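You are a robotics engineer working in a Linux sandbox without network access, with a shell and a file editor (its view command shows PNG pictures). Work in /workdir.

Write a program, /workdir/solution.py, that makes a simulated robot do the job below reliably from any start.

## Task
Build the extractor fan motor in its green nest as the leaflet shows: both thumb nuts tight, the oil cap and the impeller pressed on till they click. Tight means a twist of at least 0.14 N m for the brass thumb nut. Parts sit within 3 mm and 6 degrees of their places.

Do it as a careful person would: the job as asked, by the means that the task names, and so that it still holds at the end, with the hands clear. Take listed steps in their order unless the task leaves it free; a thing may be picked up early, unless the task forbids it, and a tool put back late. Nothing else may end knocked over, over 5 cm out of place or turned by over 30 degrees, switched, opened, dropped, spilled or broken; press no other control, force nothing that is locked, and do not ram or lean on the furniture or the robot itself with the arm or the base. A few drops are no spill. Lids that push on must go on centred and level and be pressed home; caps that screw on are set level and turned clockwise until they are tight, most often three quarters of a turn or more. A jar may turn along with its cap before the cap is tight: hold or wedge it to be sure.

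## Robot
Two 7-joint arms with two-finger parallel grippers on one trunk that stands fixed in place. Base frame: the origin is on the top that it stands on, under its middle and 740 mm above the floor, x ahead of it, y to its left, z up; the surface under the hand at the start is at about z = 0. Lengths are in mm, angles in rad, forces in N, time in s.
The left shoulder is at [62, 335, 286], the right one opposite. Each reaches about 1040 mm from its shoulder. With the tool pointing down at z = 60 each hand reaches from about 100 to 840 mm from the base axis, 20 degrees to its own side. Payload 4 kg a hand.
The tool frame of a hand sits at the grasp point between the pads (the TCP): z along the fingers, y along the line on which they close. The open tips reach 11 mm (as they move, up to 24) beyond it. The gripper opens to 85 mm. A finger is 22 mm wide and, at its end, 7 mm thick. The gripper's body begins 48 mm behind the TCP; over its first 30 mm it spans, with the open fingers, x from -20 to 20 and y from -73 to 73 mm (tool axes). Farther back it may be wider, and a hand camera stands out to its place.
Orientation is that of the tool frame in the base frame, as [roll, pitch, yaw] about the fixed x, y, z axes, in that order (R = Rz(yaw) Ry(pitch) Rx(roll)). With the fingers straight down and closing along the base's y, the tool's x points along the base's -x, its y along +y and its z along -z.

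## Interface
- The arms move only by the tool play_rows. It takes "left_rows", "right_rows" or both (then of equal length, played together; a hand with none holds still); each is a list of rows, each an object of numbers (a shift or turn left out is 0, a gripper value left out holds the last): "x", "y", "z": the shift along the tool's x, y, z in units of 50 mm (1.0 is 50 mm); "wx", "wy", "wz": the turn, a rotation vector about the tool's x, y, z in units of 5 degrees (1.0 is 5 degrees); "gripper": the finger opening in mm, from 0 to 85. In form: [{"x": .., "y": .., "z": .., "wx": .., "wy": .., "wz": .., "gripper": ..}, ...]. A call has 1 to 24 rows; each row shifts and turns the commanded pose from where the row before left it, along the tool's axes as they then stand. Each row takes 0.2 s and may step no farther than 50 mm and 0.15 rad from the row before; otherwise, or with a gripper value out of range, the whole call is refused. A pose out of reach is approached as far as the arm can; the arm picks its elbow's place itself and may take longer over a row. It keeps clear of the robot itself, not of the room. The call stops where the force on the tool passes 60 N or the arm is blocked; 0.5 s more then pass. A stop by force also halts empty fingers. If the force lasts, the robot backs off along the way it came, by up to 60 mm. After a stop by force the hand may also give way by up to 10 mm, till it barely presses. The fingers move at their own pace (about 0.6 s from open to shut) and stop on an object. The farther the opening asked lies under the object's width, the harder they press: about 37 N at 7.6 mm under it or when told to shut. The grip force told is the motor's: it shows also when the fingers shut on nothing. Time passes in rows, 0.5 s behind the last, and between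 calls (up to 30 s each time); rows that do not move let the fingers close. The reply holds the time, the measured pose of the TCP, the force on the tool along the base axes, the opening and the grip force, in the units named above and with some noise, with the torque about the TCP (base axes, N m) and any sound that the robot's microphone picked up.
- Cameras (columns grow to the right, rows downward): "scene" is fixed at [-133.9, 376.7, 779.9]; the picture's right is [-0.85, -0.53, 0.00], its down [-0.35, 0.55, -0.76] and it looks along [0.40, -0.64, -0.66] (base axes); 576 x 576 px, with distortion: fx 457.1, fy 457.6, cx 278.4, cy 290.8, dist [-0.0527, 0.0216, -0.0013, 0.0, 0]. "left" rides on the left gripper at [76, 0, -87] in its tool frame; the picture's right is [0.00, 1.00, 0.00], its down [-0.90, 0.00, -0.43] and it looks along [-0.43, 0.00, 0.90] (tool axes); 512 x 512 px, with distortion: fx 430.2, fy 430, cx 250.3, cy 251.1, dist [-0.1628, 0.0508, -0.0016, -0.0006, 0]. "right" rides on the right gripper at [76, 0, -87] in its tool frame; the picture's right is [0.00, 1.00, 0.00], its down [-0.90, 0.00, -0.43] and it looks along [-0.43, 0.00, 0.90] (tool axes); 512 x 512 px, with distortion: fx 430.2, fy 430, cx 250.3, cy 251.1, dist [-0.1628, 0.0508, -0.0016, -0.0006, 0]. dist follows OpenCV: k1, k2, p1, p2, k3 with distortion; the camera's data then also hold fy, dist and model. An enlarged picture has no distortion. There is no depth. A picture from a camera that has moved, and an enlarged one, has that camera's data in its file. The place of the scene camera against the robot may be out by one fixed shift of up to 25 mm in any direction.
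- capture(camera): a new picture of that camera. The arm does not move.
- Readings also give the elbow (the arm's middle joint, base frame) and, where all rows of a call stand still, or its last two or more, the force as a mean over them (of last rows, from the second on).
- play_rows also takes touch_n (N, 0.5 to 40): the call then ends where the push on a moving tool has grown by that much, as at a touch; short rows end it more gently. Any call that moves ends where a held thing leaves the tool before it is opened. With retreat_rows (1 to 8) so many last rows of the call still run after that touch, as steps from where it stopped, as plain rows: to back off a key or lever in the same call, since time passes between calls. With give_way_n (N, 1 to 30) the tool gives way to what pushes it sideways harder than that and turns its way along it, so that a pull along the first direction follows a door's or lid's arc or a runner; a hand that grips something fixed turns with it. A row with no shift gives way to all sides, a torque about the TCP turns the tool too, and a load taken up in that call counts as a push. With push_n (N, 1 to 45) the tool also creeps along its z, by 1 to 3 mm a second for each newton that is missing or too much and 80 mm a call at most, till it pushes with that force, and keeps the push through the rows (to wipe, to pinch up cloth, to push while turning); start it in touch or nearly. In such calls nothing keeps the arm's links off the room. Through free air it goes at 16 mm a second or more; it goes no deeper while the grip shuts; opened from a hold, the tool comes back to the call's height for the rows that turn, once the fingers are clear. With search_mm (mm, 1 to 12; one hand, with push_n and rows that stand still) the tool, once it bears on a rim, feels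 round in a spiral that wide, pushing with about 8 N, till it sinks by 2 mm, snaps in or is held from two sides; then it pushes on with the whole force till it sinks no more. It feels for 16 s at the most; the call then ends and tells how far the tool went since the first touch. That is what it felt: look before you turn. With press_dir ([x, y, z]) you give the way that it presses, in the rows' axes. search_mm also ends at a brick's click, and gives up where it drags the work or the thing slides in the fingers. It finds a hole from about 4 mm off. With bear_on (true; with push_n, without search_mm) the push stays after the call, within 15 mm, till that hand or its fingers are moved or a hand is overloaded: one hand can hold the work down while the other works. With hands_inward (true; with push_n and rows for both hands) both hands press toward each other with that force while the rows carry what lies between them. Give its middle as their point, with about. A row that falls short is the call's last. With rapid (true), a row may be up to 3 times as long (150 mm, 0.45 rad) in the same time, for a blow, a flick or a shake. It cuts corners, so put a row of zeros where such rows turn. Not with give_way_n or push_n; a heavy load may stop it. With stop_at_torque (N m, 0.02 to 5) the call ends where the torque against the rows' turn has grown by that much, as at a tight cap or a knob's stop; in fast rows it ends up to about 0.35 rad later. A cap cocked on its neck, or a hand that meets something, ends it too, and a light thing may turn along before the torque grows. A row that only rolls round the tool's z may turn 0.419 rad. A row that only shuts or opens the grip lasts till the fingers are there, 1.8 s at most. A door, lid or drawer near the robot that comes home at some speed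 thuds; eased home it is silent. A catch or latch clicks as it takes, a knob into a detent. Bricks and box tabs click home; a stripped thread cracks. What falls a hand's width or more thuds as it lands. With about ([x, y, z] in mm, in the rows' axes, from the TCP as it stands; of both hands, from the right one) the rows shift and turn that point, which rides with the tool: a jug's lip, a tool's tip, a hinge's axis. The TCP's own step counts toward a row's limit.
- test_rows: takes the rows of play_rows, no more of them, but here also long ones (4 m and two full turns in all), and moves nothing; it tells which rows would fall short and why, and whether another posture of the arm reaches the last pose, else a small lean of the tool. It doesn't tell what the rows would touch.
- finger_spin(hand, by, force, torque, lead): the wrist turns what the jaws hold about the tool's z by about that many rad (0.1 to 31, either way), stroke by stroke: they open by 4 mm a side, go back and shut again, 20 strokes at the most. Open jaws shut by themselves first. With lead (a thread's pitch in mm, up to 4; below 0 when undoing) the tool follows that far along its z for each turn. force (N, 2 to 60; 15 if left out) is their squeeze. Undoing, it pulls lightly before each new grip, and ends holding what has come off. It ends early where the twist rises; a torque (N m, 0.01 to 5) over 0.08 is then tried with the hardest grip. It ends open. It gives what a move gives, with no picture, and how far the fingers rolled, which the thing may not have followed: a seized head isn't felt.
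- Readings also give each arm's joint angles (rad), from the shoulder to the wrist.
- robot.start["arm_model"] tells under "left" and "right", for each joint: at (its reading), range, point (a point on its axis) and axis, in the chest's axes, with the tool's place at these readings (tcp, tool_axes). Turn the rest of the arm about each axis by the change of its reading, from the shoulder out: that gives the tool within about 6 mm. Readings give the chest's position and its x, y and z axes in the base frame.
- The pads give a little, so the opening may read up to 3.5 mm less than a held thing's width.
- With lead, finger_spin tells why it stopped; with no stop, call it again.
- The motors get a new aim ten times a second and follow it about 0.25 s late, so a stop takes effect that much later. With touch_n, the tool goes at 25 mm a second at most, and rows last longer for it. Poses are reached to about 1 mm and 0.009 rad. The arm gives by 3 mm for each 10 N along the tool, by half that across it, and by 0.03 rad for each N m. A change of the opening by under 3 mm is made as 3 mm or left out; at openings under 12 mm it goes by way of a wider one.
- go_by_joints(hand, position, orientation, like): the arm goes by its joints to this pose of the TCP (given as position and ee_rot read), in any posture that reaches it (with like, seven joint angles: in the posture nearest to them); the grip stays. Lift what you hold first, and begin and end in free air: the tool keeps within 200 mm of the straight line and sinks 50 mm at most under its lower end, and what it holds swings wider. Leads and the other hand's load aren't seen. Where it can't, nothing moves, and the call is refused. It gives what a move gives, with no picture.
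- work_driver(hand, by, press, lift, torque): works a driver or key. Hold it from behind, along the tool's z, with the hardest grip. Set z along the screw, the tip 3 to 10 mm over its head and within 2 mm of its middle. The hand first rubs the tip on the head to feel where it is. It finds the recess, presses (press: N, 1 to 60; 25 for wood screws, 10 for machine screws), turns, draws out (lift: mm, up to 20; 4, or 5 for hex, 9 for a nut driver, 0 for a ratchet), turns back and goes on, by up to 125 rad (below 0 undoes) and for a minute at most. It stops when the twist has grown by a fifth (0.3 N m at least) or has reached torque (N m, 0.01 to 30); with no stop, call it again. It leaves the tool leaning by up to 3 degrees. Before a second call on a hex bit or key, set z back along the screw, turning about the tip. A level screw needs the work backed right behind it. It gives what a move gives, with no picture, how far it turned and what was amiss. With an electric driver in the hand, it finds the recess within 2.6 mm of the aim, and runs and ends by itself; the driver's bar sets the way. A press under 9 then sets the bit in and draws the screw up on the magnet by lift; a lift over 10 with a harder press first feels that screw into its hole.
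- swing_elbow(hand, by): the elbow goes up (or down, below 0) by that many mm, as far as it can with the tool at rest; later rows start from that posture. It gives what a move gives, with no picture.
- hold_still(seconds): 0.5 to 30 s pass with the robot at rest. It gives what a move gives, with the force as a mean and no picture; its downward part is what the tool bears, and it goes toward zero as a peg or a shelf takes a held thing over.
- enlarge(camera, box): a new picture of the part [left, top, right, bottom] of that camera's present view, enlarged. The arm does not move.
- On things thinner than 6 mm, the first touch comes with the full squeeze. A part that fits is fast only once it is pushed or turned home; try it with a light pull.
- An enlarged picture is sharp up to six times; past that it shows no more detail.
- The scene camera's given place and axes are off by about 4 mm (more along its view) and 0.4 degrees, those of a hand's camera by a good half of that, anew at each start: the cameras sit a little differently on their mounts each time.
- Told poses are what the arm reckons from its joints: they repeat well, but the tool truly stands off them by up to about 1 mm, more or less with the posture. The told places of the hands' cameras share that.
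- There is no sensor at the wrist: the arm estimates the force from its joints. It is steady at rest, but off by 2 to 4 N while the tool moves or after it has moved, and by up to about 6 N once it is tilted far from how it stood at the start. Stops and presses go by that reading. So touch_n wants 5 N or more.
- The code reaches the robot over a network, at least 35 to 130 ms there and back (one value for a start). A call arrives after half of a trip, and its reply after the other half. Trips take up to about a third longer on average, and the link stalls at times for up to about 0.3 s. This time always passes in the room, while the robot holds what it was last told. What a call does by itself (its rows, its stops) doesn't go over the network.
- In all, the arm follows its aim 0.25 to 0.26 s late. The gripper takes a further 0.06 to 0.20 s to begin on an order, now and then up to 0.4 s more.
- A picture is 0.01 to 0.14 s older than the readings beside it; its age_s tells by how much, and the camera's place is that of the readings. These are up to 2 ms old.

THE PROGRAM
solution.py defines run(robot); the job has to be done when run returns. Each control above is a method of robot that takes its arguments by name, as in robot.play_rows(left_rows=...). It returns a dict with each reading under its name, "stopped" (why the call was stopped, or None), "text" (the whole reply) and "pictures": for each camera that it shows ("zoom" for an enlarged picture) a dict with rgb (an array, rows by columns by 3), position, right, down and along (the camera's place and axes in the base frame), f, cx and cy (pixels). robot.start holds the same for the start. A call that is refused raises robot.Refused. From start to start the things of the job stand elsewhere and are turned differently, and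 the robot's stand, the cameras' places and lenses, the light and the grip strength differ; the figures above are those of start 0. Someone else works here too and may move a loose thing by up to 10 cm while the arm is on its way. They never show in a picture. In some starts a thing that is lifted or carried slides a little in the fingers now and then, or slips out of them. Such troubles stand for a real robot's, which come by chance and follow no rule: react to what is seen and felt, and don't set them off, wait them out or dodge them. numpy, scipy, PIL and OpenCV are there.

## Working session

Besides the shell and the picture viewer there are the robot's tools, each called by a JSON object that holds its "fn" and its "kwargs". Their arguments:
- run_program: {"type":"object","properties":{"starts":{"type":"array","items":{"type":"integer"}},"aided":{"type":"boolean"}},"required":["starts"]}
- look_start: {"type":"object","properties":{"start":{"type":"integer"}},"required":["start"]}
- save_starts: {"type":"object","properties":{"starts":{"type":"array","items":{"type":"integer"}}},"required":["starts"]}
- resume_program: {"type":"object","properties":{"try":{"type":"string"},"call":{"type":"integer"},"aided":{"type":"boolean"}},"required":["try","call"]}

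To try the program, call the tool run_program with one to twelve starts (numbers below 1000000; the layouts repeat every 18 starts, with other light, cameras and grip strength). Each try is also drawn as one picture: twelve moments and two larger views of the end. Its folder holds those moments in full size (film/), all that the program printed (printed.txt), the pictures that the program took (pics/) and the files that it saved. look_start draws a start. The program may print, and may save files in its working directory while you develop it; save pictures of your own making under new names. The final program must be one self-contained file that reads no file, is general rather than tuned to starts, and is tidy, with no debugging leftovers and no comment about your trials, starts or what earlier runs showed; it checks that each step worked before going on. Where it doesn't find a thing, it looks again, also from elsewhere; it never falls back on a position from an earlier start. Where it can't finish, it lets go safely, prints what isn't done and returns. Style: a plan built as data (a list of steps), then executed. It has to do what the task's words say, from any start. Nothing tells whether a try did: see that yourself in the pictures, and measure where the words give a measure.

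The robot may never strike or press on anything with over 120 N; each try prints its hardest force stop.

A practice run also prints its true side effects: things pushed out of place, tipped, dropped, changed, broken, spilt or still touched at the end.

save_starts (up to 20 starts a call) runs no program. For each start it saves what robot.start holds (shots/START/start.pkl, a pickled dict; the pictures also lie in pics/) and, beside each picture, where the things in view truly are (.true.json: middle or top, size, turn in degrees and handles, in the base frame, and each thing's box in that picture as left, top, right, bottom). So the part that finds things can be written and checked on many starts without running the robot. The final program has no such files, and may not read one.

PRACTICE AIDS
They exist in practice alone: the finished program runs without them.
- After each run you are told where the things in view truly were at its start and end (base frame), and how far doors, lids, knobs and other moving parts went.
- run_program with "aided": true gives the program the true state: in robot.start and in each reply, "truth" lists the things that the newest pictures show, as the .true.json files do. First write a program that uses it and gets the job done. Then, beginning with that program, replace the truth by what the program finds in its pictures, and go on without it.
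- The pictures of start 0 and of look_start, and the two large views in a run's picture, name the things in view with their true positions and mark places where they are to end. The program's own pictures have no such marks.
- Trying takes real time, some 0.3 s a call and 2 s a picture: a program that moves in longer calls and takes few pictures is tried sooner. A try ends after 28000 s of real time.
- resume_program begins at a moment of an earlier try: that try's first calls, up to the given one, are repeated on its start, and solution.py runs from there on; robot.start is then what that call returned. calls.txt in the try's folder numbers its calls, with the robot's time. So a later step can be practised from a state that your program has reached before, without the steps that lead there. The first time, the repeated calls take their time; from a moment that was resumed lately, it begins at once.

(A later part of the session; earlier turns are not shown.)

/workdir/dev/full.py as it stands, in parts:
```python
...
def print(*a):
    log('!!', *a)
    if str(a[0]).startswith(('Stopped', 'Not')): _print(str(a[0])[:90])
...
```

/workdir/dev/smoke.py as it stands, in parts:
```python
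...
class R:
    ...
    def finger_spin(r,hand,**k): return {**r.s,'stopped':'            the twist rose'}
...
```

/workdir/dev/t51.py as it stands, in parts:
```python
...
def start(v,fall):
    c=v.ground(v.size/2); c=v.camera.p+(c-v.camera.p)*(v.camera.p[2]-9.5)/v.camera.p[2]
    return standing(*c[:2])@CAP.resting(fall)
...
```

View /workdir/tmp/m.png

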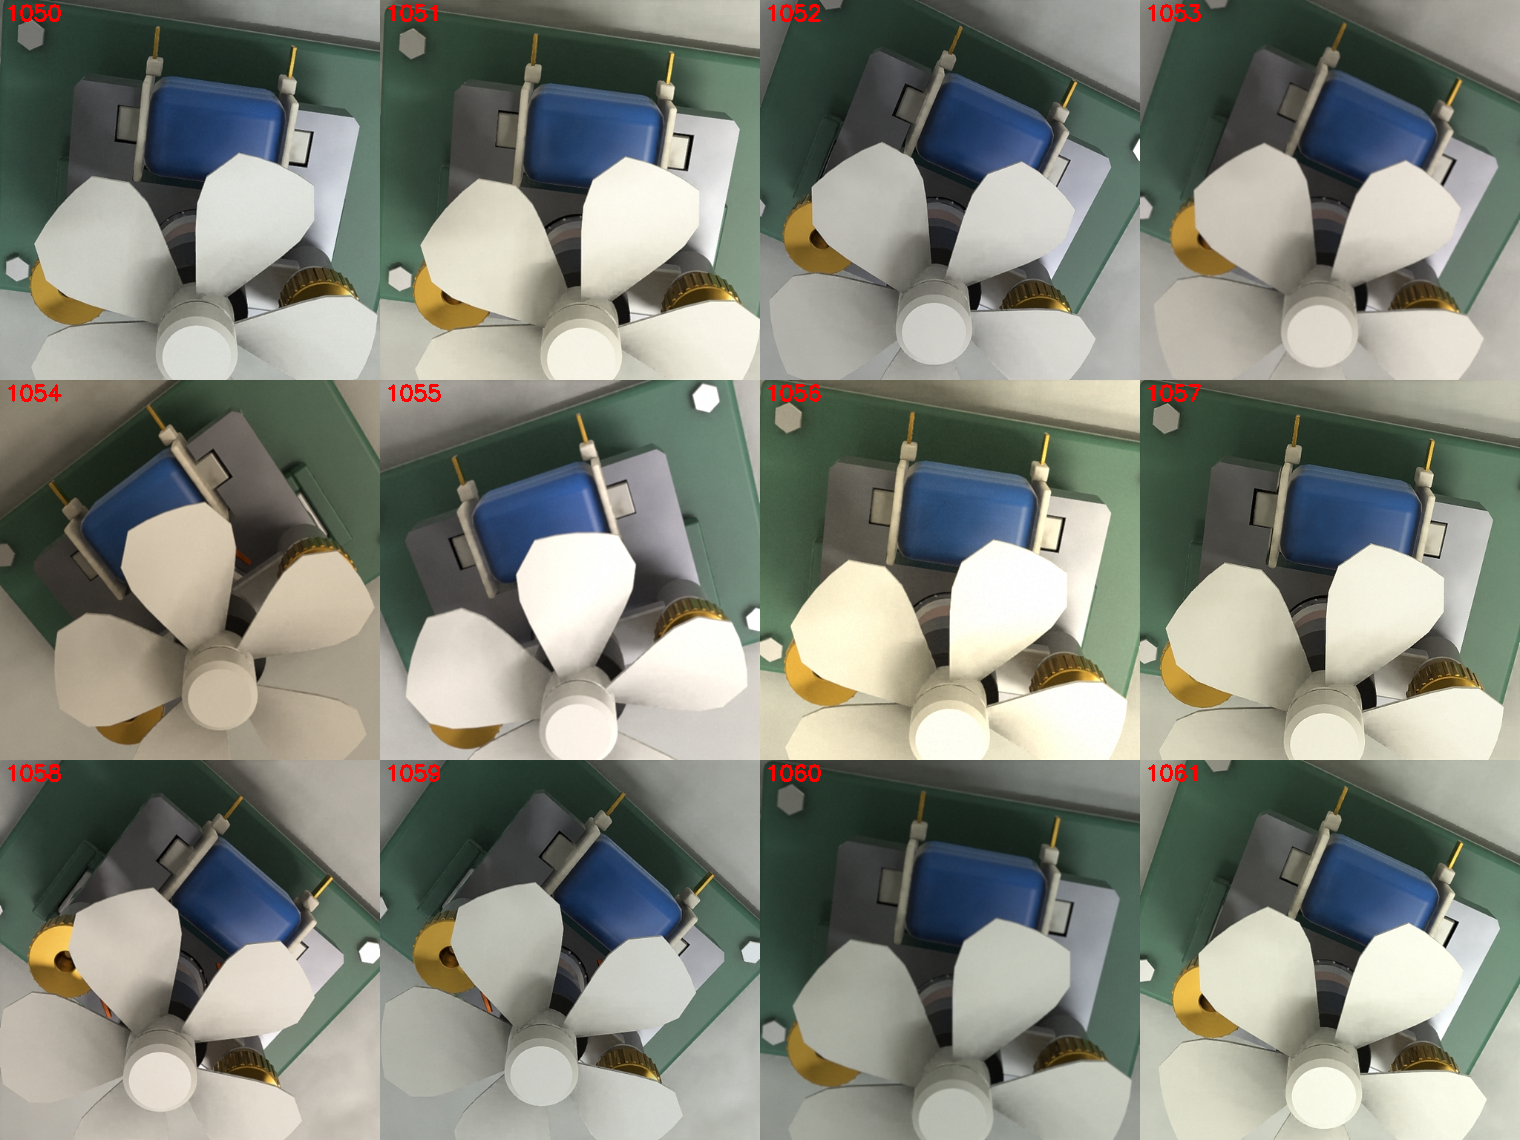

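{"fn": "run_program", "kwargs": {"starts": [1062,1063,1064,1065,1066,1067,1068,1069,1070,1071,1072,1073]}}

```text
start 1062: the program ran to its end; ended at 739 s after 444 calls; force stops 0; side effects: none; picture: runs/056_start1062/film.png
truly, at the start (base frame, mm): studded bracket middle [230.0, 68.0, 36.0], turned 180.0 degrees; bronze bush middle [345.0, 81.0, 9.0], turned 72.0 degrees; stator core middle [280.0, -47.0, 8.0], turned -59.0 degrees; field coil middle [50.0, -159.0, 17.0], turned 110.0 degrees; small cage rotor middle [499.0, -333.0, 48.0], turned -114.0 degrees; shaft spacer middle [344.0, -300.0, 5.0], turned 107.0 degrees; bridge bracket middle [170.0, -193.0, 14.0], turned 86.0 degrees; bronze bush middle [178.0, -66.0, 9.0], turned 2.0 degrees; felt oil ring middle [380.0, -33.0, 4.0], turned 169.0 degrees; brass thumb nut middle [268.0, -268.0, 10.0], turned 167.0 degrees; brass thumb nut middle [432.0, -258.0, 10.0], turned 50.0 degrees; oil cap middle [236.0, -223.0, 10.0], turned -115.0 degrees; impeller middle [464.0, 6.0, 12.0], turned -167.0 degrees; rotor block middle [470.0, -105.0, 10.0], turned -90.0 degrees; domed wire guard middle [355.0, 227.0, 30.0], turned -90.0 degrees; centre cap middle [200.0, 170.0, 10.0], turned -90.0 degrees
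truly, at the end (base frame, mm): studded bracket middle [325.0, -155.0, 46.0], turned -90.0 degrees; bronze bush middle [325.0, -155.0, 78.0], turned 73.0 degrees; stator core middle [338.0, -155.0, 44.0], turned -90.0 degrees; field coil middle [366.0, -155.0, 46.0], turned -90.0 degrees; small cage rotor middle [325.0, -155.0, 64.0], turned -99.0 degrees; bridge bracket middle [325.0, -155.0, 65.0], turned 90.0 degrees; felt oil ring middle [325.0, -155.0, 91.0], turned 126.0 degrees; brass thumb nut middle [325.0, -187.0, 81.0], turned 130.0 degrees; brass thumb nut middle [325.0, -123.0, 81.0], turned 73.0 degrees; oil cap middle [325.0, -155.0, 89.0], turned -72.0 degrees; impeller middle [323.0, -156.0, 111.0], turned -161.0 degrees; domed wire guard middle [355.0, 227.0, 30.0], turned -90.0 degrees; centre cap middle [200.0, 170.0, 10.0], turned -90.0 degrees; chrome trim ring middle [515.0, 210.0, 5.0], turned -90.0 degrees; yellow duster middle [471.0, -728.0, 21.0], its own corners [[562.0, -642.0, 1.0], [478.0, -707.0, 2.0], [535.0, -848.0, 1.0], [363.0, -685.0, 1.0]], 25% lying open
The motor is built.

start 1063: the program ran to its end; ended at 836 s after 476 calls; force stops 0; side effects: none; picture: runs/056_start1063/film.png
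truly, at the start (base frame, mm): studded bracket middle [116.0, -162.0, 36.0], turned -87.0 degrees; bronze bush middle [372.0, 75.0, 9.0], turned 66.0 degrees; stator core middle [140.0, 11.0, 8.0], turned 77.0 degrees; field coil middle [257.0, 57.0, 17.0], turned -13.0 degrees; small cage rotor middle [325.0, 40.0, 48.0], turned 34.0 degrees; shaft spacer middle [73.0, -180.0, 5.0], turned 178.0 degrees; bridge bracket middle [259.0, -140.0, 14.0], turned -110.0 degrees; bronze bush middle [165.0, -200.0, 9.0], turned 96.0 degrees; felt oil ring middle [135.0, -310.0, 4.0], turned 73.0 degrees; brass thumb nut middle [227.0, -229.0, 10.0], turned 35.0 degrees; brass thumb nut middle [185.0, -251.0, 10.0], turned 153.0 degrees; oil cap middle [268.0, -20.0, 10.0], turned 164.0 degrees; impeller middle [420.0, -302.0, 12.0], turned -53.0 degrees; extractor motor leaflet middle [618.0, -159.0, 133.0], turned -92.0 degrees; rotor block middle [470.0, -105.0, 10.0], turned -90.0 degrees; yellow duster middle [471.0, -728.0, 21.0], its own corners [[562.0, -642.0, 1.0], [478.0, -707.0, 2.0], [535.0, -848.0, 1.0], [363.0, -685.0, 1.0]], 25% lying open
truly, at the end (base frame, mm): studded bracket middle [325.0, -155.0, 46.0], turned -90.0 degrees; bronze bush middle [326.0, -155.0, 78.0], turned 62.0 degrees; stator core middle [338.0, -156.0, 44.0], turned -90.0 degrees; field coil middle [367.0, -156.0, 46.0], turned -91.0 degrees; small cage rotor middle [325.0, -155.0, 64.0], turned -15.0 degrees; bridge bracket middle [325.0, -155.0, 65.0], turned -90.0 degrees; brass thumb nut middle [325.0, -187.0, 81.0], turned 36.0 degrees; brass thumb nut middle [325.0, -123.0, 81.0], turned 97.0 degrees; oil cap middle [325.0, -155.0, 89.0], turned -137.0 degrees; impeller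 middle [327.0, -156.0, 111.0], turned -17.0 degrees; domed wire guard middle [355.0, 227.0, 30.0], turned -90.0 degrees; push-on retainer middle [200.0, 244.0, 8.0], turned -90.0 degrees; centre cap middle [200.0, 170.0, 10.0], turned -90.0 degrees; chrome trim ring middle [515.0, 210.0, 5.0], turned -90.0 degrees; yellow duster middle [471.0, -728.0, 21.0], its own corners [[562.0, -642.0, 1.0], [478.0, -707.0, 2.0], [535.0, -848.0, 1.0], [363.0, -685.0, 1.0]], 25% lying open
The motor is built.

start 1064: the program ran to its end; ended at 773 s after 464 calls; force stops 0; side effects: none; picture: runs/056_start1064/film.png
truly, at the start (base frame, mm): studded bracket middle [164.0, -342.0, 36.0], turned 17.0 degrees; bronze bush middle [258.0, -24.0, 9.0], turned 55.0 degrees; stator core middle [525.0, -31.0, 8.0], turned 154.0 degrees; field coil middle [156.0, 2.0, 17.0], turned 130.0 degrees; small cage rotor middle [340.0, -33.0, 48.0], turned -31.0 degrees; shaft spacer middle [243.0, -130.0, 5.0], turned -16.0 degrees; bridge bracket middle [315.0, -346.0, 14.0], turned -112.0 degrees; bronze bush middle [583.0, -233.0, 9.0], turned -19.0 degrees; felt oil ring middle [351.0, -110.0, 4.0], turned -131.0 degrees; brass thumb nut middle [236.0, -346.0, 10.0], turned -162.0 degrees; brass thumb nut middle [294.0, -184.0, 10.0], turned -109.0 degrees; oil cap middle [183.0, -153.0, 10.0], turned -20.0 degrees; impeller middle [441.0, -369.0, 12.0], turned 85.0 degrees; rotor block middle [520.0, -155.0, 10.0], turned -90.0 degrees; extractor motor leaflet middle [713.0, -209.0, 133.0], turned -92.0 degrees; chrome trim ring middle [565.0, 160.0, 5.0], turned -90.0 degrees
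truly, at the end (base frame, mm): studded bracket middle [375.0, -205.0, 46.0], turned 89.0 degrees; stator core middle [388.0, -205.0, 44.0], turned -90.0 degrees; field coil middle [416.0, -205.0, 46.0], turned -90.0 degrees; small cage rotor middle [375.0, -205.0, 64.0], turned -77.0 degrees; bridge bracket middle [375.0, -205.0, 65.0], turned -90.0 degrees; bronze bush middle [375.0, -205.0, 22.0], turned -24.0 degrees; brass thumb nut middle [375.0, -173.0, 81.0], turned -144.0 degrees; brass thumb nut middle [375.0, -237.0, 81.0], turned -108.0 degrees; oil cap middle [375.0, -205.0, 89.0], turned -17.0 degrees; impeller middle [374.0, -204.0, 111.0], turned 127.0 degrees; domed wire guard middle [405.0, 177.0, 30.0], turned -90.0 degrees; centre cap middle [250.0, 120.0, 10.0], turned -90.0 degrees; small fan motor middle [561.0, 270.0, 60.0], turned -90.0 degrees
The motor is built.

start 1065: the program ran to its end; ended at 773 s after 465 calls; force stops 0; side effects: none; picture: runs/056_start1065/film.png
truly, at the start (base frame, mm): studded bracket middle [148.0, -13.0, 36.0], turned 46.0 degrees; bronze bush middle [271.0, -252.0, 9.0], turned 53.0 degrees; stator core middle [302.0, -47.0, 8.0], turned 164.0 degrees; field coil middle [155.0, -247.0, 17.0], turned 86.0 degrees; small cage rotor middle [541.0, 29.0, 48.0], turned -87.0 degrees; shaft spacer middle [494.0, -209.0, 5.0], turned 97.0 degrees; bridge bracket middle [162.0, -390.0, 14.0], turned -10.0 degrees; bronze bush middle [514.0, -242.0, 9.0], turned 93.0 degrees; felt oil ring middle [411.0, -372.0, 4.0], turned -12.0 degrees; brass thumb nut middle [187.0, -330.0, 10.0], turned -97.0 degrees; brass thumb nut middle [330.0, -267.0, 10.0], turned -113.0 degrees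; oil cap middle [363.0, -335.0, 10.0], turned 156.0 degrees; impeller middle [505.0, -324.0, 12.0], turned -149.0 degrees; extractor motor leaflet middle [714.0, -173.0, 133.0], turned -90.0 degrees; rotor block middle [520.0, -155.0, 10.0], turned -90.0 degrees; chrome trim ring middle [565.0, 160.0, 5.0], turned -90.0 degrees
truly, at the end (base frame, mm): studded bracket middle [375.0, -205.0, 46.0], turned -90.0 degrees; stator core middle [387.0, -205.0, 44.0], turned -90.0 degrees; field coil middle [416.0, -206.0, 46.0], turned -90.0 degrees; small cage rotor middle [375.0, -205.0, 64.0], turned -146.0 degrees; shaft spacer middle [376.0, -206.0, 60.0], turned 31.0 degrees; bridge bracket middle [375.0, -205.0, 65.0], turned 90.0 degrees; bronze bush middle [375.0, -205.0, 78.0], turned 75.0 degrees; brass thumb nut middle [375.0, -173.0, 81.0], turned -77.0 degrees; brass thumb nut middle [375.0, -237.0, 81.0], turned -82.0 degrees; oil cap middle [375.0, -205.0, 89.0], turned -138.0 degrees; impeller middle [374.0, -206.0, 111.0], turned -161.0 degrees; push-on retainer middle [250.0, 288.0, 8.0], turned -90.0 degrees; domed wire guard middle [405.0, 177.0, 30.0], turned -90.0 degrees; push-on retainer middle [250.0, 241.0, 8.0], turned -90.0 degrees; push-on retainer middle [250.0, 335.0, 8.0], turned -90.0 degrees; push-on retainer middle [250.0, 194.0, 8.0], turned -90.0 degrees
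The motor is built.

start 1066: the program ran to its end; ended at 992 s after 572 calls; force stops 0; side effects: none; picture: runs/056_start1066/film.png
truly, at the start (base frame, mm): studded bracket middle [176.0, -299.0, 36.0], turned -156.0 degrees; bronze bush middle [482.0, -20.0, 9.0], turned 23.0 degrees; stator core middle [288.0, -29.0, 8.0], turned -89.0 degrees; field coil middle [367.0, -66.0, 17.0], turned 111.0 degrees; small cage rotor middle [557.0, -214.0, 48.0], turned 93.0 degrees; shaft spacer middle [251.0, -342.0, 5.0], turned -25.0 degrees; bridge bracket middle [366.0, -287.0, 14.0], turned 170.0 degrees; bronze bush middle [288.0, -213.0, 9.0], turned 102.0 degrees; felt oil ring middle [468.0, -185.0, 4.0], turned -24.0 degrees; brass thumb nut middle [228.0, -393.0, 10.0], turned 129.0 degrees; brass thumb nut middle [533.0, -267.0, 10.0], turned -124.0 degrees; oil cap middle [314.0, -360.0, 10.0], turned 88.0 degrees; impeller middle [501.0, -355.0, 12.0], turned -176.0 degrees; extractor motor leaflet middle [713.0, -178.0, 133.0], turned -91.0 degrees; rotor block middle [520.0, -155.0, 10.0], turned -90.0 degrees; chrome trim ring middle [565.0, 160.0, 5.0], turned -90.0 degrees
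truly, at the end (base frame, mm): studded bracket middle [375.0, -204.0, 46.0], turned -90.0 degrees; bronze bush middle [376.0, -204.0, 78.0], turned 167.0 degrees; stator core middle [388.0, -204.0, 44.0], turned -90.0 degrees; field coil middle [416.0, -204.0, 46.0], turned -90.0 degrees; small cage rotor middle [375.0, -204.0, 64.0], turned 109.0 degrees; bridge bracket middle [375.0, -204.0, 65.0], turned -90.0 degrees; felt oil ring middle [376.0, -204.0, 91.0], turned -37.0 degrees; brass thumb nut middle [375.0, -172.0, 81.0], turned -166.0 degrees; brass thumb nut middle [375.0, -236.0, 81.0], turned -93.0 degrees; oil cap middle [375.0, -204.0, 89.0], turned 149.0 degrees; impeller middle [374.0, -204.0, 111.0], turned -161.0 degrees; domed wire guard middle [405.0, 177.0, 30.0], turned -90.0 degrees; push-on retainer middle [250.0, 194.0, 8.0], turned -90.0 degrees; centre cap middle [250.0, 120.0, 10.0], turned -90.0 degrees; small fan motor middle [561.0, 270.0, 60.0], turned -90.0 degrees
upper bush: the right arm was stopped: stopped in row 5 (right hand): the held thing left the tool; the commanded pose is now the measured one
upper bush: the right arm was stopped: stopped in row 11 (right hand): the held thing left the tool; the commanded pose is now the measured one
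The motor is built.

start 1067: the program ran to its end; ended at 775 s after 470 calls; force stops 0; side effects: none; picture: runs/056_start1067/film.png
truly, at the start (base frame, mm): studded bracket middle [277.0, -209.0, 36.0], turned 66.0 degrees; bronze bush middle [485.0, -297.0, 9.0], turned 93.0 degrees; stator core middle [201.0, -428.0, 8.0], turned -131.0 degrees; field coil middle [355.0, -246.0, 17.0], turned 9.0 degrees; small cage rotor middle [340.0, -510.0, 48.0], turned -70.0 degrees; shaft spacer middle [417.0, -277.0, 5.0], turned -59.0 degrees; bridge bracket middle [332.0, -569.0, 14.0], turned 10.0 degrees; bronze bush middle [286.0, -350.0, 9.0], turned -16.0 degrees; felt oil ring middle [189.0, -577.0, 4.0], turned -129.0 degrees; brass thumb nut middle [465.0, -482.0, 10.0], turned -21.0 degrees; brass thumb nut middle [100.0, -572.0, 10.0], turned 144.0 degrees; oil cap middle [107.0, -470.0, 10.0], turned 80.0 degrees; impeller middle [513.0, -495.0, 12.0], turned -91.0 degrees; domed wire guard middle [405.0, -23.0, 30.0], turned -90.0 degrees; rotor block middle [520.0, -355.0, 10.0], turned -90.0 degrees; chrome trim ring middle [565.0, -40.0, 5.0], turned -90.0 degrees
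truly, at the end (base frame, mm): studded bracket middle [375.0, -405.0, 46.0], turned -90.0 degrees; bronze bush middle [375.0, -405.0, 78.0], turned 96.0 degrees; stator core middle [388.0, -405.0, 44.0], turned -90.0 degrees; field coil middle [416.0, -405.0, 46.0], turned -90.0 degrees; small cage rotor middle [375.0, -405.0, 64.0], turned -40.0 degrees; shaft spacer middle [375.0, -405.0, 60.0], turned -68.0 degrees; bridge bracket middle [375.0, -405.0, 65.0], turned -90.0 degrees; brass thumb nut middle [375.0, -437.0, 81.0], turned 12.0 degrees; brass thumb nut middle [375.0, -373.0, 81.0], turned 104.0 degrees; oil cap middle [375.0, -405.0, 89.0], turned 90.0 degrees; impeller middle [375.0, -407.0, 111.0], turned -89.0 degrees; dished wire guard middle [405.0, 433.0, 27.0], turned -90.0 degrees
The motor is built.

start 1068: the program ran to its end; ended at 776 s after 474 calls; force stops 0; side effects: none; picture: runs/056_start1068/film.png
truly, at the start (base frame, mm): studded bracket middle [283.0, -88.0, 36.0], turned 68.0 degrees; bronze bush middle [249.0, -376.0, 9.0], turned 117.0 degrees; stator core middle [371.0, -89.0, 8.0], turned -114.0 degrees; field coil middle [206.0, -224.0, 17.0], turned -121.0 degrees; small cage rotor middle [539.0, -157.0, 48.0], turned -35.0 degrees; shaft spacer middle [286.0, -292.0, 5.0], turned -177.0 degrees; bridge bracket middle [386.0, -208.0, 14.0], turned 40.0 degrees; felt oil ring middle [480.0, -353.0, 4.0], turned -178.0 degrees; brass thumb nut middle [355.0, -448.0, 10.0], turned -178.0 degrees; brass thumb nut middle [555.0, -355.0, 10.0], turned -25.0 degrees; oil cap middle [151.0, -352.0, 10.0], turned 103.0 degrees; impeller middle [532.0, -439.0, 12.0], turned -167.0 degrees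; chrome trim ring middle [565.0, 60.0, 5.0], turned -90.0 degrees; rotor block middle [520.0, -255.0, 10.0], turned -90.0 degrees; domed wire guard middle [405.0, 77.0, 30.0], turned -90.0 degrees; extractor motor leaflet middle [711.0, -299.0, 133.0], turned -89.0 degrees
truly, at the end (base frame, mm): studded bracket middle [375.0, -305.0, 46.0], turned 90.0 degrees; stator core middle [388.0, -305.0, 44.0], turned -90.0 degrees; field coil middle [417.0, -305.0, 46.0], turned -90.0 degrees; small cage rotor middle [376.0, -305.0, 64.0], turned -49.0 degrees; bridge bracket middle [376.0, -305.0, 65.0], turned -90.0 degrees; brass thumb nut middle [375.0, -337.0, 81.0], turned 71.0 degrees; brass thumb nut middle [375.0, -273.0, 81.0], turned 70.0 degrees; oil cap middle [376.0, -305.0, 89.0], turned 61.0 degrees; impeller middle [374.0, -306.0, 111.0], turned -161.0 degrees; domed wire guard middle [405.0, 77.0, 30.0], turned -90.0 degrees; push-on retainer middle [250.0, 94.0, 8.0], turned -90.0 degrees
The motor is built.

start 1069: the program ran to its end; ended at 845 s after 497 calls; force stops 0; side effects: none; picture: runs/056_start1069/film.png
truly, at the start (base frame, mm): studded bracket middle [247.0, -34.0, 36.0], turned -174.0 degrees; bronze bush middle [154.0, -278.0, 9.0], turned 55.0 degrees; stator core middle [342.0, -164.0, 8.0], turned 44.0 degrees; field coil middle [359.0, -73.0, 17.0], turned 4.0 degrees; small cage rotor middle [245.0, -121.0, 48.0], turned 62.0 degrees; shaft spacer middle [499.0, -303.0, 5.0], turned 114.0 degrees; bridge bracket middle [239.0, -442.0, 14.0], turned 102.0 degrees; bronze bush middle [193.0, -218.0, 9.0], turned -35.0 degrees; felt oil ring middle [462.0, -158.0, 4.0], turned -58.0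 degrees; brass thumb nut middle [547.0, -315.0, 10.0], turned -12.0 degrees; brass thumb nut middle [302.0, -292.0, 10.0], turned -37.0 degrees; impeller middle [451.0, -473.0, 12.0], turned 6.0 degrees; chrome trim ring middle [565.0, 60.0, 5.0], turned -90.0 degrees; domed wire guard middle [405.0, 77.0, 30.0], turned -90.0 degrees; small fan motor middle [561.0, 170.0, 60.0], turned -90.0 degrees; rotor block middle [520.0, -255.0, 10.0], turned -90.0 degrees
truly, at the end (base frame, mm): studded bracket middle [375.0, -305.0, 46.0], turned -90.0 degrees; stator core middle [388.0, -305.0, 44.0], turned -89.0 degrees; field coil middle [416.0, -305.0, 46.0], turned -89.0 degrees; small cage rotor middle [375.0, -306.0, 64.0], turned 15.0 degrees; shaft spacer middle [375.0, -306.0, 60.0], turned 41.0 degrees; bridge bracket middle [375.0, -305.0, 65.0], turned 91.0 degrees; felt oil ring middle [375.0, -306.0, 91.0], turned -87.0 degrees; brass thumb nut middle [375.0, -337.0, 81.0], turned -67.0 degrees; brass thumb nut middle [375.0, -273.0, 81.0], turned -16.0 degrees; oil cap middle [375.0, -305.0, 89.0], turned -58.0 degrees; impeller middle [376.0, -304.0, 111.0], turned 55.0 degrees; push-on retainer middle [250.0, 141.0, 8.0], turned -90.0 degrees; domed wire guard middle [405.0, 77.0, 30.0], turned -90.0 degrees; push-on retainer middle [250.0, 94.0, 8.0], turned -90.0 degrees
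bridge bracket: the fingers did not close on the bridge bracket as they should
The motor is built.

start 1070: the program ran to its end; ended at 740 s after 443 calls; force stops 0; side effects: none; picture: runs/056_start1070/film.png
truly, at the start (base frame, mm): studded bracket middle [230.0, 25.0, 36.0], turned 94.0 degrees; bronze bush middle [161.0, -101.0, 9.0], turned 169.0 degrees; stator core middle [98.0, -189.0, 8.0], turned -111.0 degrees; field coil middle [460.0, 52.0, 17.0], turned 6.0 degrees; small cage rotor middle [426.0, -12.0, 48.0], turned 71.0 degrees; shaft spacer middle [343.0, 18.0, 5.0], turned -3.0 degrees; bridge bracket middle [203.0, -225.0, 14.0], turned -92.0 degrees; bronze bush middle [311.0, -305.0, 9.0], turned -105.0 degrees; felt oil ring middle [490.0, -347.0, 4.0], turned 140.0 degrees; brass thumb nut middle [226.0, -141.0, 10.0], turned -94.0 degrees; brass thumb nut middle [307.0, -44.0, 10.0], turned 76.0 degrees; oil cap middle [265.0, -185.0, 10.0], turned -88.0 degrees; impeller middle [482.0, -231.0, 12.0], turned -93.0 degrees; extractor motor leaflet middle [652.0, -128.0, 133.0], turned -91.0 degrees; yellow duster middle [471.0, -728.0, 21.0], its own corners [[562.0, -643.0, 1.0], [478.0, -707.0, 2.0], [534.0, -849.0, 1.0], [363.0, -685.0, 1.0]], 25% lying open; rotor block middle [470.0, -105.0, 10.0], turned -90.0 degrees
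truly, at the end (base frame, mm): studded bracket middle [325.0, -155.0, 46.0], turned 90.0 degrees; stator core middle [338.0, -156.0, 44.0], turned -90.0 degrees; field coil middle [367.0, -155.0, 46.0], turned -90.0 degrees; small cage rotor middle [326.0, -156.0, 64.0], turned 41.0 degrees; bridge bracket middle [326.0, -156.0, 65.0], turned -90.0 degrees; brass thumb nut middle [325.0, -187.0, 81.0], turned -109.0 degrees; brass thumb nut middle [325.0, -123.0, 81.0], turned 30.0 degrees; oil cap middle [326.0, -156.0, 89.0], turned 0.0 degrees; impeller middle [326.0, -157.0, 111.0], turned -89.0 degrees; domed wire guard middle [355.0, 227.0, 30.0], turned -90.0 degrees; push-on retainer middle [200.0, 291.0, 8.0], turned -90.0 degrees; push-on retainer middle [200.0, 244.0, 8.0], turned -90.0 degrees; push-on retainer middle [200.0, 338.0, 8.0], turned -90.0 degrees; centre cap middle [200.0, 170.0, 10.0], turned -90.0 degrees; push-on retainer middle [200.0, 385.0, 8.0], turned -90.0 degrees; small fan motor middle [511.0, 320.0, 60.0], turned -90.0 degrees
The motor is built.

start 1071: the program ran to its end; ended at 808 s after 471 calls; force stops 0; side effects: none; picture: runs/056_start1071/film.png
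truly, at the start (base frame, mm): studded bracket middle [73.0, -241.0, 36.0], turned -173.0 degrees; bronze bush middle [430.0, -21.0, 9.0], turned 151.0 degrees; stator core middle [297.0, 2.0, 8.0], turned 95.0 degrees; field coil middle [381.0, 86.0, 17.0], turned 115.0 degrees; small cage rotor middle [254.0, -253.0, 48.0], turned 0.0 degrees; shaft spacer middle [310.0, -315.0, 5.0], turned -59.0 degrees; bridge bracket middle [184.0, -72.0, 14.0], turned -46.0 degrees; bronze bush middle [396.0, -286.0, 9.0], turned -142.0 degrees; felt oil ring middle [374.0, -27.0, 4.0], turned 75.0 degrees; brass thumb nut middle [146.0, -261.0, 10.0], turned 1.0 degrees; brass thumb nut middle [352.0, -338.0, 10.0], turned -139.0 degrees; oil cap middle [220.0, -330.0, 10.0], turned 4.0 degrees; impeller middle [480.0, -250.0, 12.0], turned -102.0 degrees; rotor block middle [470.0, -105.0, 10.0], turned -90.0 degrees; extractor motor leaflet middle [660.0, -140.0, 133.0], turned -93.0 degrees; domed wire guard middle [355.0, 227.0, 30.0], turned -90.0 degrees
truly, at the end (base frame, mm): studded bracket middle [325.0, -155.0, 46.0], turned 89.0 degrees; bronze bush middle [326.0, -154.0, 78.0], turned 156.0 degrees; stator core middle [338.0, -155.0, 44.0], turned -90.0 degrees; field coil middle [366.0, -155.0, 46.0], turned -90.0 degrees; small cage rotor middle [325.0, -155.0, 64.0], turned -16.0 degrees; bridge bracket middle [325.0, -155.0, 65.0], turned -90.0 degrees; felt oil ring middle [326.0, -154.0, 91.0], turned 30.0 degrees; brass thumb nut middle [325.0, -123.0, 81.0], turned -30.0 degrees; brass thumb nut middle [325.0, -187.0, 81.0], turned -108.0 degrees; oil cap middle [325.0, -155.0, 89.0], turned 75.0 degrees; impeller middle [325.0, -156.0, 111.0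], turned -89.0 degrees; domed wire guard middle [355.0, 227.0, 30.0], turned -90.0 degrees; push-on retainer middle [200.0, 244.0, 8.0], turned -90.0 degrees; centre cap middle [200.0, 170.0, 10.0], turned -90.0 degrees; chrome trim ring middle [515.0, 210.0, 5.0], turned -90.0 degrees; yellow duster middle [471.0, -728.0, 21.0], its own corners [[562.0, -643.0, 1.0], [478.0, -707.0, 2.0], [534.0, -849.0, 1.0], [363.0, -685.0, 1.0]], 25% lying open
The motor is built.

start 1072: the program ran to its end; ended at 764 s after 472 calls; force stops 0; side effects: none; picture: runs/056_start1072/film.png
truly, at the start (base frame, mm): studded bracket middle [206.0, -378.0, 36.0], turned -143.0 degrees; bronze bush middle [259.0, -567.0, 9.0], turned -14.0 degrees; stator core middle [438.0, -591.0, 8.0], turned 159.0 degrees; field coil middle [417.0, -360.0, 17.0], turned 121.0 degrees; small cage rotor middle [323.0, -365.0, 48.0], turned 5.0 degrees; shaft spacer middle [246.0, -618.0, 5.0], turned 118.0 degrees; bridge bracket middle [45.0, -639.0, 14.0], turned 118.0 degrees; bronze bush middle [210.0, -293.0, 9.0], turned -36.0 degrees; felt oil ring middle [97.0, -547.0, 4.0], turned -23.0 degrees; brass thumb nut middle [511.0, -716.0, 10.0], turned -89.0 degrees; brass thumb nut middle [210.0, -536.0, 10.0], turned 109.0 degrees; oil cap middle [222.0, -713.0, 10.0], turned 141.0 degrees; impeller middle [419.0, -710.0, 12.0], turned -105.0 degrees; cabin fan leaflet middle [679.0, 55.0, 133.0], turned -90.0 degrees; small fan motor middle [512.0, -80.0, 60.0], turned -90.0 degrees; motor shell middle [511.0, 35.0, 20.0], turned -90.0 degrees
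truly, at the end (base frame, mm): studded bracket middle [325.0, -555.0, 46.0], turned -89.0 degrees; stator core middle [338.0, -554.0, 44.0], turned -89.0 degrees; field coil middle [366.0, -553.0, 46.0], turned -89.0 degrees; small cage rotor middle [325.0, -554.0, 64.0], turned -9.0 degrees; bridge bracket middle [325.0, -554.0, 65.0], turned 91.0 degrees; brass thumb nut middle [325.0, -523.0, 81.0], turned 65.0 degrees; brass thumb nut middle [326.0, -587.0, 81.0], turned 56.0 degrees; oil cap middle [325.0, -554.0, 89.0], turned 144.0 degrees; impeller middle [325.0, -556.0, 111.0], turned -88.0 degrees; dished wire guard middle [355.0, 283.0, 27.0], turned -90.0 degrees; propeller hub middle [200.0, 195.0, 7.0], turned -90.0 degrees; propeller vane middle [523.0, 255.0, 18.0], turned 0.0 degrees; vane rack middle [513.0, 255.0, 10.0], turned -90.0 degrees; steel clamp disc middle [200.0, 115.0, 6.0], turned -90.0 degrees; propeller vane middle [523.0, 180.0, 18.0], turned 0.0 degrees; rotor block middle [470.0, -505.0, 10.0], turned -90.0 degrees
spacer: the fingers did not close on the shaft spacer as they should
The motor is built.

start 1073: the program ran to its end; ended at 817 s after 491 calls; force stops 0; side effects: none; picture: runs/056_start1073/film.png
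truly, at the start (base frame, mm): studded bracket middle [94.0, -226.0, 36.0], turned -51.0 degrees; bronze bush middle [435.0, -236.0, 9.0], turned 114.0 degrees; stator core middle [214.0, -188.0, 8.0], turned -20.0 degrees; field coil middle [327.0, -126.0, 17.0], turned 96.0 degrees; small cage rotor middle [501.0, -551.0, 48.0], turned 34.0 degrees; shaft spacer middle [380.0, -213.0, 5.0], turned -120.0 degrees; bridge bracket middle [178.0, -314.0, 14.0], turned -177.0 degrees; felt oil ring middle [255.0, -316.0, 4.0], turned -36.0 degrees; brass thumb nut middle [257.0, -450.0, 10.0], turned 50.0 degrees; brass thumb nut middle [376.0, -559.0, 10.0], turned 26.0 degrees; oil cap middle [311.0, -192.0, 10.0], turned -68.0 degrees; impeller middle [479.0, -436.0, 12.0], turned -71.0 degrees; extractor motor leaflet middle [659.0, -359.0, 133.0], turned -93.0 degrees; rotor block middle [470.0, -305.0, 10.0], turned -90.0 degrees; domed wire guard middle [355.0, 27.0, 30.0], turned -90.0 degrees; chrome trim ring middle [515.0, 10.0, 5.0], turned -90.0 degrees
truly, at the end (base frame, mm): studded bracket middle [325.0, -354.0, 46.0], turned -90.0 degrees; bronze bush middle [325.0, -354.0, 22.0], turned 49.0 degrees; stator core middle [337.0, -354.0, 44.0], turned -90.0 degrees; field coil middle [365.0, -353.0, 46.0], turned -90.0 degrees; small cage rotor middle [325.0, -354.0, 64.0], turned 71.0 degrees; shaft spacer middle [325.0, -355.0, 60.0], turned -134.0 degrees; bridge bracket middle [325.0, -354.0, 65.0], turned -90.0 degrees; brass thumb nut middle [325.0, -322.0, 81.0], turned 113.0 degrees; brass thumb nut middle [325.0, -386.0, 81.0], turned 2.0 degrees; oil cap middle [325.0, -354.0, 89.0], turned -155.0 degrees; impeller middle [325.0,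 -356.0, 111.0], turned -89.0 degrees; push-on retainer middle [200.0, 185.0, 8.0], turned -90.0 degrees; push-on retainer middle [200.0, 138.0, 8.0], turned -90.0 degrees; motor shell middle [511.0, 235.0, 20.0], turned -90.0 degrees; push-on retainer middle [200.0, 91.0, 8.0], turned -90.0 degrees; domed wire guard middle [355.0, 27.0, 30.0], turned -90.0 degrees
stator core: the stator core is no longer where it was
The motor is built.
```

```bash
cd /workdir; for r in 055_start1051 056_start1069 055_start1055 056_start1073 056_start1072; do echo $r $(grep -B1 finger_spin runs/$r/calls.txt | awk '{printf "%s:%s(%s) ",$1,$4,$2}'); done; grep -l finger_spin dev/e*.py
```

```text
055_start1051 280:play_rows(439.6) 281:finger_spin(461.3) 282:finger_spin(475.1) 283:finger_spin(486.8) --:() 329:play_rows(610.9) 330:finger_spin(627.4) 331:finger_spin(639.0)
056_start1069 300:play_rows(471.8) 301:finger_spin(488.5) 302:finger_spin(500.1) --:() 349:play_rows(627.3) 350:finger_spin(645.7) 351:finger_spin(657.8)
055_start1055 274:play_rows(421.1) 275:finger_spin(440.1) 276:finger_spin(451.8) --:() 336:play_rows(584.7) 337:finger_spin(597.0) 338:finger_spin(608.1)
056_start1073 299:play_rows(472.1) 300:finger_spin(483.7) 301:finger_spin(495.0) --:() 358:play_rows(621.0) 359:finger_spin(632.5) 360:finger_spin(645.7)
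056_start1072 283:play_rows(421.2) 284:finger_spin(447.1) 285:finger_spin(458.6) --:() 329:play_rows(559.6) 330:finger_spin(579.3) 331:finger_spin(591.3)
dev/e10.py
```

```bash
cd /workdir; cat dev/e10.py; cat > tmp/probe.py <<'E'
import numpy as np
def run(robot):
    hand = 'right' if robot.start['right_position'][2] < 150 else 'left'
    at = np.array(robot.start[hand + '_position'][:2])
    print('last:', robot.start['stopped'], '|', [l for l in robot.start['text'].splitlines() if 'roll' in l or 'twist' in l][:2])
    def yaw():
        t = robot.capture(camera=hand).get('truth') or []
        n = [x for x in t if 'nut' in x['name'] and np.linalg.norm(np.array(x['centre'][:2]) - at) < 10]
        return n[0]['yaw'] if n else None
    print('start', yaw())
    for torque in (0.1, 0.14, 0.14, 0.2, 0.27, 0.27):
        r = robot.finger_spin(hand=hand, by=0.7, force=15.0, torque=torque)
        print(torque, yaw(), str(r['stopped'])[:110])
E
cp solution.py backup/current_final.py; cmp solution.py backup/solution_055.py && cp tmp/probe.py solution.py
```

```text
def run(robot):
    b = restore(robot, '/workdir/runs/034_start115/state299.pkl')
    arm = b.arms[0]
    def yaws():
        r = arm.send('enlarge', camera='right', box=[0, 0, 512, 512])
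        return [(t['centre'], t['yaw']) for t in r['truth'] if 'nut' in t['name']]
    for step, tests in ((PLAN[7], [(.7, .27), (.7, .27), (.7, .32), (.7, .38), (.7, .45), (.7, .55)]),
                        (PLAN[8], [(-1.5, .4), (2., .03), (2., .06), (2., .09), (2., .12), (2., .14), (2., .17), (2., .2), (2., .23), (2., .27), (-1.5, .4), (3., .2), (-1.5, .4), (3., .2), (-1.5, .4), (3., .25), (-1.5, .4), (3., .25)])):
        seat = b.seat(step)
        top = arm.upright([*seat.p[:2], seat.p[2] + 10.5 + tip_reach(20)], 0)
        b.travel(arm, top.raised(50), 28)
        b.see_assembly(arm); seat = b.seat(step)
        top = arm.upright([*seat.p[:2], seat.p[2] + 10.5 + tip_reach(20)], 0)
        log(step.name, seat.p, yaws())
        for by, torque in tests:
            arm.set_fingers(28)
            arm.go(top.raised(30), top, stride=12.0)
            r = arm.call('finger_spin', by=by, force=15.0, torque=torque)
            arm.set_fingers(28)
            arm.go(top.raised(50), stride=12.0)
            log(by, torque, r['stopped'], [l for l in r['text'].splitlines() if 'roll' in l], yaws())
```

{"fn": "resume_program", "kwargs": {"try": "055_start1051", "call": 331, "aided": true}}

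```text
start 1051: the program ran to its end; ended at 707 s after 13 calls; force stops 0; side effects: none; picture: runs/057_start1051/film.png
truly, at the start (base frame, mm): studded bracket middle [247.0, -34.0, 36.0], turned -174.0 degrees; bronze bush middle [154.0, -278.0, 9.0], turned 55.0 degrees; stator core middle [342.0, -164.0, 8.0], turned 44.0 degrees; field coil middle [359.0, -73.0, 17.0], turned 4.0 degrees; small cage rotor middle [245.0, -122.0, 48.0], turned 62.0 degrees; shaft spacer middle [499.0, -304.0, 5.0], turned 114.0 degrees; bridge bracket middle [239.0, -442.0, 14.0], turned 102.0 degrees; bronze bush middle [193.0, -218.0, 9.0], turned -35.0 degrees; felt oil ring middle [462.0, -159.0, 4.0], turned -58.0 degrees; brass thumb nut middle [547.0, -315.0, 10.0], turned -12.0 degrees; brass thumb nut middle [302.0, -293.0, 10.0], turned -37.0 degrees; impeller middle [450.0, -473.0, 12.0], turned 6.0 degrees; domed wire guard middle [405.0, 77.0, 30.0], turned -90.0 degrees; rotor block middle [520.0, -255.0, 10.0], turned -90.0 degrees; chrome trim ring middle [565.0, 60.0, 5.0], turned -90.0 degrees; centre cap middle [250.0, 20.0, 10.0], turned -90.0 degrees
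truly, at the end (base frame, mm): studded bracket middle [375.0, -305.0, 46.0], turned 91.0 degrees; bronze bush middle [154.0, -278.0, 9.0], turned 55.0 degrees; stator core middle [388.0, -304.0, 44.0], turned -89.0 degrees; field coil middle [417.0, -304.0, 46.0], turned -89.0 degrees; small cage rotor middle [375.0, -305.0, 64.0], turned 14.0 degrees; shaft spacer middle [375.0, -305.0, 60.0], turned 37.0 degrees; bridge bracket middle [375.0, -305.0, 65.0], turned 91.0 degrees; felt oil ring middle [462.0, -159.0, 4.0], turned -58.0 degrees; brass thumb nut middle [375.0, -337.0, 81.0], turned -67.0 degrees; brass thumb nut middle [375.0, -273.0, 81.0], turned 9.0 degrees; oil cap middle [112.0, -452.0, 10.0], turned 178.0 degrees; impeller middle [450.0, -473.0, 12.0], turned 6.0 degrees; rotor block middle [520.0, -255.0, 10.0], turned -90.0 degrees; extractor motor leaflet middle [709.0, -305.0, 133.0], turned -90.0 degrees; centre cap middle [250.0, 20.0, 10.0], turned -90.0 degrees; domed wire guard middle [405.0, 77.0, 30.0], turned -90.0 degrees
last: the twist at the wrist rose to the torque asked for | ['fingers rolled: 0.035', 'stopped: the twist at the wrist rose to the torque asked for']
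start 24.0
0.1 21.0 the twist at the wrist rose to the torque asked for
0.14 19.0 the twist at the wrist rose to the torque asked for
0.14 17.0 the twist at the wrist rose to the torque asked for
0.2 14.0 the twist at the wrist rose to the torque asked for
0.27 10.0 the twist at the wrist rose to the torque asked for
0.27 9.0 the twist at the wrist rose to the torque asked for
```

```bash
cd /workdir; cat > tmp/probe.py <<'E'
import numpy as np
def run(robot):
    hand = 'right' if robot.start['right_position'][2] < 150 else 'left'
    at = np.array(robot.start[hand + '_position'][:2])
    def yaw():
        t = robot.capture(camera=hand).get('truth') or []
        n = [x for x in t if 'nut' in x['name'] and np.linalg.norm(np.array(x['centre'][:2]) - at) < 10]
        return n[0]['yaw'] if n else None
    out = [f'as left {yaw()}']
    for torques in ((0.04, 0.07, 0.1, 0.14, 0.2, 0.27), (0.14,)):
        robot.finger_spin(hand=hand, by=-1.6, force=40.0, torque=0.6)
        out.append(f'undone {yaw()}')
        for torque in torques:
            r = robot.finger_spin(hand=hand, by=2.5, force=15.0, torque=torque)
            out.append(f'{torque}:{yaw()}' + ('' if r['stopped'] else '(no stop)'))
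    print('; '.join(out))
E
cp tmp/probe.py solution.py
```

```text
(no output)
```

{"fn": "resume_program", "kwargs": {"try": "055_start1051", "call": 331, "aided": true}}

```text
start 1051: the program ran to its end; ended at 740 s after 19 calls; force stops 0; side effects: none; picture: runs/058_start1051/film.png
truly, at the start (base frame, mm): studded bracket middle [247.0, -34.0, 36.0], turned -174.0 degrees; bronze bush middle [154.0, -278.0, 9.0], turned 55.0 degrees; stator core middle [342.0, -164.0, 8.0], turned 44.0 degrees; field coil middle [359.0, -73.0, 17.0], turned 4.0 degrees; small cage rotor middle [245.0, -122.0, 48.0], turned 62.0 degrees; shaft spacer middle [499.0, -304.0, 5.0], turned 114.0 degrees; bridge bracket middle [239.0, -442.0, 14.0], turned 102.0 degrees; bronze bush middle [193.0, -218.0, 9.0], turned -35.0 degrees; felt oil ring middle [462.0, -159.0, 4.0], turned -58.0 degrees; brass thumb nut middle [547.0, -315.0, 10.0], turned -12.0 degrees; brass thumb nut middle [302.0, -293.0, 10.0], turned -37.0 degrees; impeller middle [450.0, -473.0, 12.0], turned 6.0 degrees; domed wire guard middle [405.0, 77.0, 30.0], turned -90.0 degrees; rotor block middle [520.0, -255.0, 10.0], turned -90.0 degrees; chrome trim ring middle [565.0, 60.0, 5.0], turned -90.0 degrees; centre cap middle [250.0, 20.0, 10.0], turned -90.0 degrees
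truly, at the end (base frame, mm): studded bracket middle [375.0, -305.0, 46.0], turned 91.0 degrees; bronze bush middle [154.0, -278.0, 9.0], turned 55.0 degrees; stator core middle [388.0, -305.0, 44.0], turned -89.0 degrees; field coil middle [416.0, -304.0, 46.0], turned -89.0 degrees; small cage rotor middle [375.0, -306.0, 64.0], turned 14.0 degrees; bridge bracket middle [375.0, -305.0, 65.0], turned 91.0 degrees; felt oil ring middle [462.0, -159.0, 4.0], turned -58.0 degrees; brass thumb nut middle [375.0, -337.0, 81.0], turned -67.0 degrees; brass thumb nut middle [375.0, -273.0, 81.0], turned 33.0 degrees; oil cap middle [112.0, -452.0, 10.0], turned 178.0 degrees; impeller middle [450.0, -473.0, 12.0], turned 6.0 degrees; extractor motor leaflet middle [709.0, -305.0, 133.0], turned -90.0 degrees; centre cap middle [250.0, 20.0, 10.0], turned -90.0 degrees; domed wire guard middle [405.0, 77.0, 30.0], turned -90.0 degrees; chrome trim ring middle [565.0, 60.0, 5.0], turned -90.0 degrees; push-on retainer middle [250.0, 94.0, 8.0], turned -90.0 degrees
as left 24.0; undone 114.0; 0.04:81.0; 0.07:68.0; 0.1:56.0; 0.14:43.0; 0.2:33.0; 0.27:21.0; undone 112.0; 0.14:33.0
```

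```bash
cd /workdir; cat src/*.py > solution.py; cmp solution.py backup/solution_055.py && echo same
```

```text
same
```

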